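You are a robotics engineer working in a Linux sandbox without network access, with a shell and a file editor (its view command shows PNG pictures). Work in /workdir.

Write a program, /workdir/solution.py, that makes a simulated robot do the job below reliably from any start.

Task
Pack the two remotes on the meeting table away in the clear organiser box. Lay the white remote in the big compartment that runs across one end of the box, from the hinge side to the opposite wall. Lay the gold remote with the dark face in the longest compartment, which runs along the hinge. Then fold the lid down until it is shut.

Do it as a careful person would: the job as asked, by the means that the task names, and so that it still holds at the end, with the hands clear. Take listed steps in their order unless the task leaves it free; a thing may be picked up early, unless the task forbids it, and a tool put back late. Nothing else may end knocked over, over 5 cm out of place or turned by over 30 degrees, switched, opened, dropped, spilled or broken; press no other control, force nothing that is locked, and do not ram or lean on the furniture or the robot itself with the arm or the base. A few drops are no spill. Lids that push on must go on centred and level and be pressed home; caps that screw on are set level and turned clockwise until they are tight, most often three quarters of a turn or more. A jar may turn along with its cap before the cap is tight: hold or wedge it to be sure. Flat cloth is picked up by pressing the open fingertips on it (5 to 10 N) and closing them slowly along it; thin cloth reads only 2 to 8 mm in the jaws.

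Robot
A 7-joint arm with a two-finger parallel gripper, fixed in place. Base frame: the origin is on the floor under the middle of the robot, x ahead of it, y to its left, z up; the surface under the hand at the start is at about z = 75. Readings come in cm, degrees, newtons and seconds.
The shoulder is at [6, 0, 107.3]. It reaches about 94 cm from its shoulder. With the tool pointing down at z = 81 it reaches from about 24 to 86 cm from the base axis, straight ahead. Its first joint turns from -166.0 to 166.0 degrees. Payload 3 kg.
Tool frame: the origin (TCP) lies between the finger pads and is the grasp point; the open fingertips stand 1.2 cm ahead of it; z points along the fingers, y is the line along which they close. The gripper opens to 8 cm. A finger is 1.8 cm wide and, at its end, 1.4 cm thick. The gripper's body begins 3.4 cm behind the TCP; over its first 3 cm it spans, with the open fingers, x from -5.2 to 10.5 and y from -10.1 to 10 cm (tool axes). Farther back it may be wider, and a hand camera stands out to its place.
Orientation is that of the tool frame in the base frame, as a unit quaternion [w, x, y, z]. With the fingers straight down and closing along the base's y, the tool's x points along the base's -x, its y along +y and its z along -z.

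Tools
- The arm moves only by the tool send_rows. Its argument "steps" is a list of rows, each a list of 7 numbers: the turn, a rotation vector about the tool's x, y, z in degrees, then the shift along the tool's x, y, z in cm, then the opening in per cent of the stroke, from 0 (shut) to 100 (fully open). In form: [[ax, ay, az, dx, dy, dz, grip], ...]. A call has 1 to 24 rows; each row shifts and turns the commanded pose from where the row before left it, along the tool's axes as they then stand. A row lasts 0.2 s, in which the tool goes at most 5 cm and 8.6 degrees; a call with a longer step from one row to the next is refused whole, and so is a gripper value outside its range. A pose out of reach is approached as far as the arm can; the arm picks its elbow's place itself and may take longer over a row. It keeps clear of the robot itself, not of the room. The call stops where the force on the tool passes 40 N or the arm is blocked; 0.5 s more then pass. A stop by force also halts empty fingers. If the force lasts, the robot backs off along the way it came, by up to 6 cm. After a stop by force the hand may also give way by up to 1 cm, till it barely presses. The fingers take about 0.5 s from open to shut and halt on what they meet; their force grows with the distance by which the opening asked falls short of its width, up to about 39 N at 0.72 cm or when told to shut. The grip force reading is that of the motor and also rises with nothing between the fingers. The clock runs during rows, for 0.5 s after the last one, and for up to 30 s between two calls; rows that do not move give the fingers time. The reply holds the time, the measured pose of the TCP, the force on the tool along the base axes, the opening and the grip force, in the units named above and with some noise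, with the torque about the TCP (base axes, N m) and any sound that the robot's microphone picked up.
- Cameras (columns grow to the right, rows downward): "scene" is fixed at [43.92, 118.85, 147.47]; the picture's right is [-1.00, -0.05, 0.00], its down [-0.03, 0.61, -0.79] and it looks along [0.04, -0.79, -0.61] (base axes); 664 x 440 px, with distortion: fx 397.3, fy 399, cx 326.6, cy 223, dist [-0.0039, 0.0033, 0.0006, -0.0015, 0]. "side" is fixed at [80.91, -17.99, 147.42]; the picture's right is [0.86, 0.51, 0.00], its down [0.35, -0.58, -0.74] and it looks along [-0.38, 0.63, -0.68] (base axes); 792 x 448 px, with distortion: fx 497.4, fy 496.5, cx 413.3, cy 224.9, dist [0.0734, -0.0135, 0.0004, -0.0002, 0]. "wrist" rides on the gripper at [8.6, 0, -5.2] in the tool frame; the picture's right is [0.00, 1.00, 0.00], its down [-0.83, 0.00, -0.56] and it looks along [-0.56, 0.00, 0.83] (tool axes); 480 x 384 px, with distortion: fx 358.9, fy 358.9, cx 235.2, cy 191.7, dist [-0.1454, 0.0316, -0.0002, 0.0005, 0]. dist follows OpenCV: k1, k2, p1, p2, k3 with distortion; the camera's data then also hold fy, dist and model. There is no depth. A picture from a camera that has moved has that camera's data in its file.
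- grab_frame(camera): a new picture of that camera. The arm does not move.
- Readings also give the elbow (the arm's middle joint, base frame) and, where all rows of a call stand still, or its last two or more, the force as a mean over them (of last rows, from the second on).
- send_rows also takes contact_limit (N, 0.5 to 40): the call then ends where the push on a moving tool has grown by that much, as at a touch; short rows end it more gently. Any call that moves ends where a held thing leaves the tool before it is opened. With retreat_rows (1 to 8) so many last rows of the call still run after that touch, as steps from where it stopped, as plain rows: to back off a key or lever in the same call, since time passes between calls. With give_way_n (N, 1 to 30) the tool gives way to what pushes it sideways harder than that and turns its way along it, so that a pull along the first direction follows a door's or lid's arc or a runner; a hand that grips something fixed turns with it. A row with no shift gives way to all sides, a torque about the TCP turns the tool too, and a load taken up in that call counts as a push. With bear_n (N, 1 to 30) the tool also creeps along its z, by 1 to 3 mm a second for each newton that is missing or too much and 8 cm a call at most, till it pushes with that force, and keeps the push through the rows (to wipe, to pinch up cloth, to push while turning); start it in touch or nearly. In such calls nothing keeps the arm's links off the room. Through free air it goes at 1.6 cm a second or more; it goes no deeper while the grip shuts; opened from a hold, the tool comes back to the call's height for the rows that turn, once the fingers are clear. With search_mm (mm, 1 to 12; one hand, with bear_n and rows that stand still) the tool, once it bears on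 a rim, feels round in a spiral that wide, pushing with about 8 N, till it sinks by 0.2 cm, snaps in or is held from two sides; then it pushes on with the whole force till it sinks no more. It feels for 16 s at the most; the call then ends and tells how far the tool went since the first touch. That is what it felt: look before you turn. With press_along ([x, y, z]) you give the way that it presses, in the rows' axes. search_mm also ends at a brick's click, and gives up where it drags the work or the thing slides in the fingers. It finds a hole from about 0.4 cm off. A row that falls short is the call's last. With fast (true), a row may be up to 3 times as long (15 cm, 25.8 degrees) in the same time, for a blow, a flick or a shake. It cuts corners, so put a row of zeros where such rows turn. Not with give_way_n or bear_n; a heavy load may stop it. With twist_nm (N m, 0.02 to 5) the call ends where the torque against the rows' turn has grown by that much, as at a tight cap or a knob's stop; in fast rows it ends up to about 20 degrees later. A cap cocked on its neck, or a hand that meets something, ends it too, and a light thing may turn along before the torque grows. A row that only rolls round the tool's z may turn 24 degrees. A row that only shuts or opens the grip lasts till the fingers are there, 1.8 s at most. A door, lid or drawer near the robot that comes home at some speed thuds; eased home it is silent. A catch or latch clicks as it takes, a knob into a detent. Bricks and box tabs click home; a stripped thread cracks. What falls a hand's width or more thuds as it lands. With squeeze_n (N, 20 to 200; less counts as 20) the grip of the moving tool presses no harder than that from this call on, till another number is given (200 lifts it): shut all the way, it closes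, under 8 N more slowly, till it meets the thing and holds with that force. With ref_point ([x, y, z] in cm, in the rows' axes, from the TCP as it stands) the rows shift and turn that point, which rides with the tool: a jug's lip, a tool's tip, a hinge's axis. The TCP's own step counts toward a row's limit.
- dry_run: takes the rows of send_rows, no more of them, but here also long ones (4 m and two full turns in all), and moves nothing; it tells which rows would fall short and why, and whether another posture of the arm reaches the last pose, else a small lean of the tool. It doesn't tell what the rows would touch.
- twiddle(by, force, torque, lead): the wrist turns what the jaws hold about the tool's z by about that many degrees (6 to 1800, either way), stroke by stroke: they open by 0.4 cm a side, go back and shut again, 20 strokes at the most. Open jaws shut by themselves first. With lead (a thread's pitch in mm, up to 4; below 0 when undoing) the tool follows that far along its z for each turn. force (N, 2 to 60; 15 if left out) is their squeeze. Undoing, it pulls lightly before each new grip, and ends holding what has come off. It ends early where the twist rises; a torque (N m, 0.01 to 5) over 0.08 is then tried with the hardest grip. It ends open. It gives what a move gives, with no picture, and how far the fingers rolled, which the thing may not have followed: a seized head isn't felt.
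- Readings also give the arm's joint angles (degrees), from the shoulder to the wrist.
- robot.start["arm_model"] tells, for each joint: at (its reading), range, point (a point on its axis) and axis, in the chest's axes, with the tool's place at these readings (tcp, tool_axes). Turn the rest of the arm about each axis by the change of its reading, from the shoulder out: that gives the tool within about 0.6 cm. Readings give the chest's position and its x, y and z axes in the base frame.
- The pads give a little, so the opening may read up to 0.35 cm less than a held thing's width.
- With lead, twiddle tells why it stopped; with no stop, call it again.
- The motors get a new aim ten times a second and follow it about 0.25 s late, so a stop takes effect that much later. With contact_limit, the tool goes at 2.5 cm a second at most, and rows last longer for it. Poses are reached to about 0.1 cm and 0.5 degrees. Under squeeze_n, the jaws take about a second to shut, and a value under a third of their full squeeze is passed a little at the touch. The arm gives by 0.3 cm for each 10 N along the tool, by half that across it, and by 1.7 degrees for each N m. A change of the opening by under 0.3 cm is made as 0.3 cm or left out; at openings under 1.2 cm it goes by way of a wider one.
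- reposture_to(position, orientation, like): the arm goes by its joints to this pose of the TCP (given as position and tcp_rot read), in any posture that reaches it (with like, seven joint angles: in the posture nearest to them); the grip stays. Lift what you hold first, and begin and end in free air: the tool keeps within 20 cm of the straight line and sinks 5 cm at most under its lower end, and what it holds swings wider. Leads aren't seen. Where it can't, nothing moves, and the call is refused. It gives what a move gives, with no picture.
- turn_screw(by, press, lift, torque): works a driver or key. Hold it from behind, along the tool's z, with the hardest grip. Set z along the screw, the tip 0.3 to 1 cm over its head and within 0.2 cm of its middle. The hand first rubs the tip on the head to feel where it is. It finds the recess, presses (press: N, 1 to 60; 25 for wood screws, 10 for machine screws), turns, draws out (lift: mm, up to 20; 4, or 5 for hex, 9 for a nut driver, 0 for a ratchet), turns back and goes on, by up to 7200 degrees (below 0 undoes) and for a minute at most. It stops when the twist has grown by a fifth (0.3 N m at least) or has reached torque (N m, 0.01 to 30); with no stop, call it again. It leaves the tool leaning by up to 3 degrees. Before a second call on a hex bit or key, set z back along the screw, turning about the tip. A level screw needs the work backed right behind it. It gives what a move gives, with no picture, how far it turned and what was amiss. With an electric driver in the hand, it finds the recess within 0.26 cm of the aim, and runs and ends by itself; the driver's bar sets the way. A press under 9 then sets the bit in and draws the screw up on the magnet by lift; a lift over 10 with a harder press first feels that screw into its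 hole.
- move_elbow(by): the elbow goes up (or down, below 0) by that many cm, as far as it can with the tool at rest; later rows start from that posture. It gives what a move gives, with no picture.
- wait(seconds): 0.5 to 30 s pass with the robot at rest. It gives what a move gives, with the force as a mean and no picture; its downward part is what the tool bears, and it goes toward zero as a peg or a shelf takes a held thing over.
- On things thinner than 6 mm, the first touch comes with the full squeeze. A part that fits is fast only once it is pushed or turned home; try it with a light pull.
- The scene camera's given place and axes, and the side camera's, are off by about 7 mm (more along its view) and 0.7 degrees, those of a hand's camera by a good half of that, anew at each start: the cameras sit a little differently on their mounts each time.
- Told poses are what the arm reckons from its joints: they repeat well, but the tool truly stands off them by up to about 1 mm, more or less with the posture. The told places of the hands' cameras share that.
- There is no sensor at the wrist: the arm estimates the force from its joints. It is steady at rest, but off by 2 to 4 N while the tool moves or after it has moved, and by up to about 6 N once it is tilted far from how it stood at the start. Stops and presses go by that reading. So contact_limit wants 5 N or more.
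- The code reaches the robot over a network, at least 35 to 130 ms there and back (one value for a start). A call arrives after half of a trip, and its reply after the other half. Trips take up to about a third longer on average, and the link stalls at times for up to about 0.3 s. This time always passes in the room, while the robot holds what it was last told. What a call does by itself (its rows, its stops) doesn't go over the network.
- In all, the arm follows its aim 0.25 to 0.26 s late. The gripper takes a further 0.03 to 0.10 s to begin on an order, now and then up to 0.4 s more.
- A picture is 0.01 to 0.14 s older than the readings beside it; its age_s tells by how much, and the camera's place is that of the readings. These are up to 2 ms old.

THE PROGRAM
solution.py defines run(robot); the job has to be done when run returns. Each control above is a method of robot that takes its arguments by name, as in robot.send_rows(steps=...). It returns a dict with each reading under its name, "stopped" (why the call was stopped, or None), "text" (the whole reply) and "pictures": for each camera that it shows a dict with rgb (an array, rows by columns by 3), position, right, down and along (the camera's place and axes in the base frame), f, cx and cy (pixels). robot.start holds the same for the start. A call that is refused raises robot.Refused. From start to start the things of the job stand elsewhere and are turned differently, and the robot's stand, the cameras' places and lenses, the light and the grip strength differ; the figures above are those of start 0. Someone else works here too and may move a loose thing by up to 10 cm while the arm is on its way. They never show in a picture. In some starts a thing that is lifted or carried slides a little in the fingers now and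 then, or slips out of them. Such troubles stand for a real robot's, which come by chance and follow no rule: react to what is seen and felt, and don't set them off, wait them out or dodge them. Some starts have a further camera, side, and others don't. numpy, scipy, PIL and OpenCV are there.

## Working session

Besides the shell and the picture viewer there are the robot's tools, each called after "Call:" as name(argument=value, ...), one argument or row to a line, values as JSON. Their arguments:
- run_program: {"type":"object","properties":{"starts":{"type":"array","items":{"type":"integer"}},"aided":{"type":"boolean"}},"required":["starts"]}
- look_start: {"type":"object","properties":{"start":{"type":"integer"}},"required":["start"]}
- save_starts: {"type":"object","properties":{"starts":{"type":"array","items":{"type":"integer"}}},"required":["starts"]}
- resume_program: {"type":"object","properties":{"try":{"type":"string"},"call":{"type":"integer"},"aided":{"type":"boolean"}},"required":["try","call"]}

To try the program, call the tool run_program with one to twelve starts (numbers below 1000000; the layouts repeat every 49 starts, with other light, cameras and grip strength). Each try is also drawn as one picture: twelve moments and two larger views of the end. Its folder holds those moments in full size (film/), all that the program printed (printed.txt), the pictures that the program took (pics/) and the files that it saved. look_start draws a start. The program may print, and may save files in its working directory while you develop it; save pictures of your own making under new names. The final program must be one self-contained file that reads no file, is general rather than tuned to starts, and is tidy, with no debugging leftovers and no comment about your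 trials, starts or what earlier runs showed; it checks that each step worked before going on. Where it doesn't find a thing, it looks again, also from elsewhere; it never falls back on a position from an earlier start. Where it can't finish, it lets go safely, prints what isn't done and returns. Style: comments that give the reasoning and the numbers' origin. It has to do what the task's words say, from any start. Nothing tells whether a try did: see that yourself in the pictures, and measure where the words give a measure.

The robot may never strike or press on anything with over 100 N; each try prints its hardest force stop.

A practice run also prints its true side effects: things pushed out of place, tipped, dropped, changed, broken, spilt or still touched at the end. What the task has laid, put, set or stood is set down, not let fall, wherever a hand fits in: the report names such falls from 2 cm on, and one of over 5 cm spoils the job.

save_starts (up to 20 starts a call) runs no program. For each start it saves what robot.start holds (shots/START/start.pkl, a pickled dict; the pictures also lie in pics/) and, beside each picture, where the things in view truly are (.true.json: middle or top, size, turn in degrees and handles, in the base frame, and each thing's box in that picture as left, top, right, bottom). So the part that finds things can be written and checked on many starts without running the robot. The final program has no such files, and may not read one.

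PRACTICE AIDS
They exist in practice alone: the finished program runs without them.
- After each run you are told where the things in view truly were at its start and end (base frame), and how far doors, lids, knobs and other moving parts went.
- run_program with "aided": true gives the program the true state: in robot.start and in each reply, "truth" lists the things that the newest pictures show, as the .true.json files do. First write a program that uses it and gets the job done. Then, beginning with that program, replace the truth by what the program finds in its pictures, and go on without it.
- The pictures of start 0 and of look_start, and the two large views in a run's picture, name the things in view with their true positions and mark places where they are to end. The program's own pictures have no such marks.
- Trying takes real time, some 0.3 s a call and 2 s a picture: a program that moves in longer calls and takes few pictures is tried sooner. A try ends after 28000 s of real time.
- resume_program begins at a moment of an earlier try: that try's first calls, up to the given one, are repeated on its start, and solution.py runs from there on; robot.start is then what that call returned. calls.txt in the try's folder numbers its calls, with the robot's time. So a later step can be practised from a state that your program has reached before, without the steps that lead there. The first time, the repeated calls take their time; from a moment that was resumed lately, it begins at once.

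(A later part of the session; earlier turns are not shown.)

View /workdir/runs/091_start291/film.png

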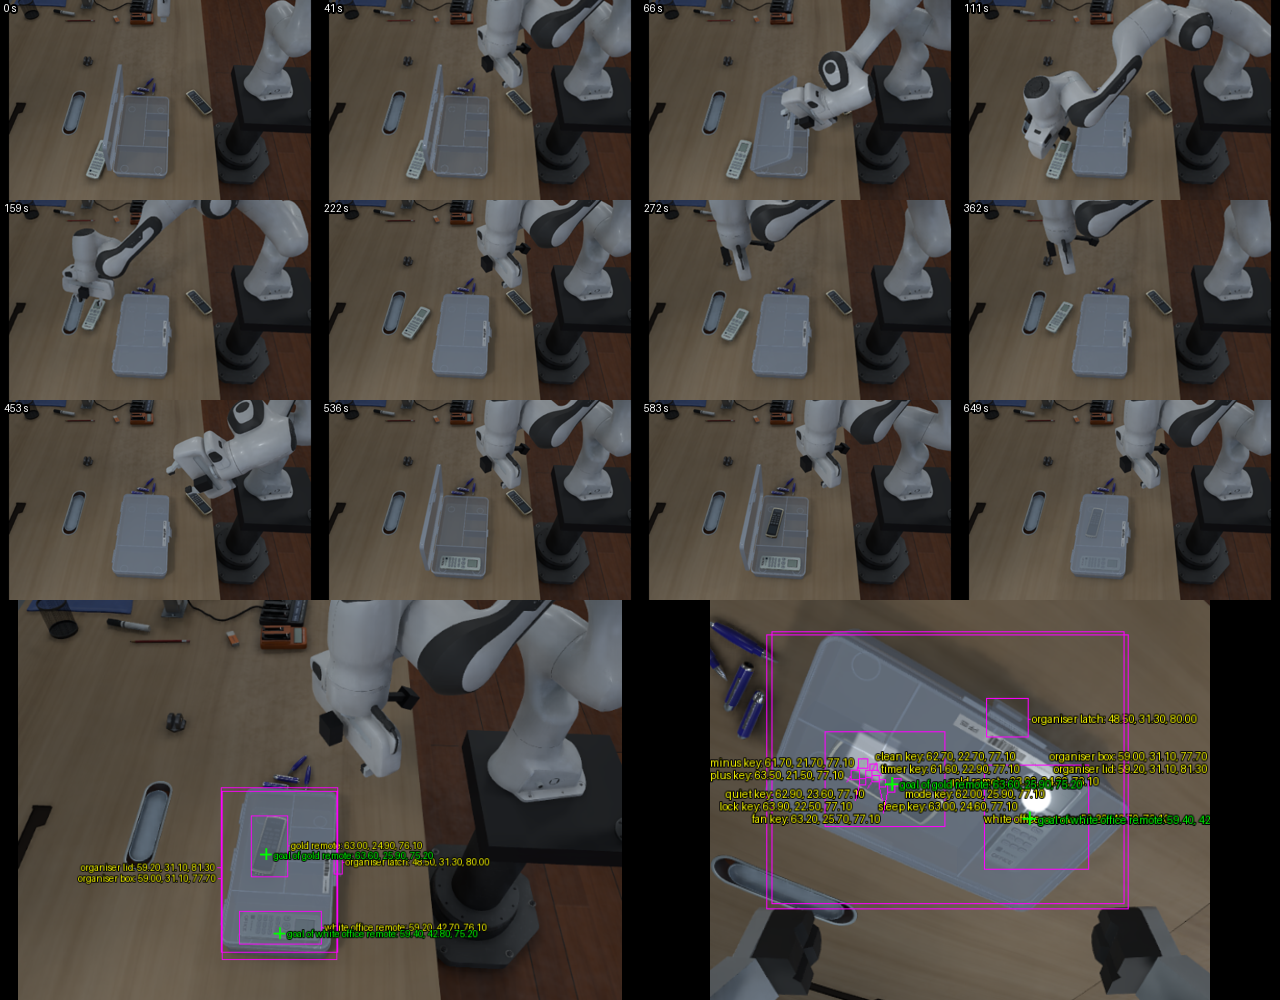

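```bash
cd /workdir && ls -la --time-style=full-iso solution.py runs/091_start281 | head -20; for d in runs/091_*; do echo "== $d"; tail -4 $d/printed.txt; done; sed -n 1,40p solution.py; sed -n 1740,1804p solution.py
```

```text
-rw-r--r-- 1 agent agent 86594 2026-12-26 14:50:02.250811594 +0000 solution.py

runs/091_start281:
total 1380
drwxr-xr-x   4 agent agent    4096 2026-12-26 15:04:48.477515900 +0000 .
drwxr-xr-x 293 agent agent   12288 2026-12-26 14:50:53.073485366 +0000 ..
-rw-r--r--   1 agent agent    5679 1970-01-01 00:00:00.000000000 +0000 calls.txt
drwxr-xr-x   2 agent agent    4096 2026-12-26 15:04:48.389515897 +0000 film
-rw-r--r--   1 agent agent 1282616 1970-01-01 00:00:00.000000000 +0000 film.png
drwxr-xr-x   2 agent agent    4096 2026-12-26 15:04:31.074884648 +0000 pics
-rw-r--r--   1 agent agent     297 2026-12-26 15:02:34.333510997 +0000 printed.txt
-rw-r--r--   1 agent agent   86594 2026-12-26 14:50:34.069899758 +0000 solution.py
== runs/091_start272
== runs/091_start273
== runs/091_start274
== runs/091_start275
== runs/091_start276
== runs/091_start277
== runs/091_start278
Mishap: stopped in row 1: the held thing left the tool; the commanded pose is now the measured one
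Mishap: stopped in row 2: the held thing left the tool; the commanded pose is now the measured one
== runs/091_start279
== runs/091_start281
Mishap: stopped in row 4: the held thing left the tool; the commanded pose is now the measured one
Mishap: stopped in row 4: the held thing left the tool; the commanded pose is now the measured one
Mishap: stopped in row 4: the held thing left the tool; the commanded pose is now the measured one
== runs/091_start291
Mishap: stopped in row 8: the held thing left the tool; the commanded pose is now the measured one
Mishap: stopped in row 5: the held thing left the tool; the commanded pose is now the measured one
Mishap: stopped in row 7: the held thing left the tool; the commanded pose is now the measured one
Mishap: stopped in row 20: the held thing left the tool; the commanded pose is now the measured one
== runs/091_start310
== runs/091_start318
"""Pack two remotes into the clear organiser box and fold its lid shut.

Lengths are in cm and angles in degrees.  The box frame has its origin on the
floor under the middle of the box, u from the front wall to the hinge, v along
the hinge towards the big compartment, and z as in the base frame.
"""
import contextlib
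import itertools
from collections import namedtuple

import cv2
import numpy as np
from scipy.ndimage import minimum_filter1d
from scipy.optimize import differential_evolution, least_squares
from scipy.spatial.transform import Rotation

UP = np.array([0.0, 0.0, 1.0])
TABLE = 75.0
SHOULDER = np.array([6.0, 0.0, 107.3])


class GiveUp(Exception):
    """The job cannot be carried on safely."""


class Mishap(Exception):
    """A step went wrong in a way that a new look and a new plan may mend."""


def unit(v):
    return np.asarray(v, float) / np.linalg.norm(v, axis=-1, keepdims=True)


def turn(vector):
    """Rotation matrix of a rotation vector."""
    return Rotation.from_rotvec(vector, degrees=True).as_matrix()


def tilted(yaw, pitch, roll):
    angles = np.stack(np.broadcast_arrays(yaw, pitch, roll), -1)
        arm.move(swing[-2:], 1.0)
        self.room.lid = STANDING

    def fold_lid(self):
        """Take the lid's next step towards shut."""
        if self.room.lid == FALLEN:
            self.raise_lid()
        else:
            self.swing_lid(down=True)

    # ------------------------------------------------------------ the whole

    def recover(self):
        """After a mishap: lift the hand clear, and put back what it still holds."""
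        if self.load:
            self.arm.open(0)
            if self.arm.opening < 1:
                self.unload()
        self.back_off()
        if self.load:
            self.set_down(self.taken_at)

    def abandon(self):
        """Leave the hand empty and clear: put its load back, or failing that straight down."""
        try:
            self.recover()
        except (Mishap, self.arm.robot.Refused):
            if self.load:
                self.exit = [self.arm.tool]
                self.arm.feel(self.arm.tool.moved((TABLE - self.arm.tool.p[2]) * UP))
                self.let_go(self.load[0].width + RELEASE)

    def undone(self):
        return [f"the {remote.name} remote is not in its compartment"
                for remote in (WHITE, GOLD) if remote not in self.packed] + ["the lid is not shut"] * (not self.shut)

    def run(self):
        self.survey()
        mishaps = 0
        for _ in range(45):
            try:
                self.recover()
                self.inspect()
                if self.advance(WHITE) or self.advance(GOLD):
                    continue
                if self.shut:
                    return
                self.fold_lid()
            except (Mishap, self.arm.robot.Refused) as mishap:
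                print("Mishap:", mishap)
                mishaps += 1
                if mishaps > 20:
                    break
        raise GiveUp("too many steps went wrong")


def run(robot):
    job = Job(robot)
    try:
        job.run()
    except (GiveUp, Mishap, robot.Refused) as why:
        print("Giving up:", why)
        with contextlib.suppress(Mishap, robot.Refused):
            job.abandon()
        print("Not done:", "; ".join(job.undone()))
```

```bash
cd /workdir && for d in runs/091_*; do cmp solution.py $d/solution.py && echo "same $d"; done
```

```text
same runs/091_start272
same runs/091_start273
same runs/091_start274
same runs/091_start275
same runs/091_start276
same runs/091_start277
same runs/091_start278
same runs/091_start279
same runs/091_start281
same runs/091_start291
same runs/091_start310
same runs/091_start318
```

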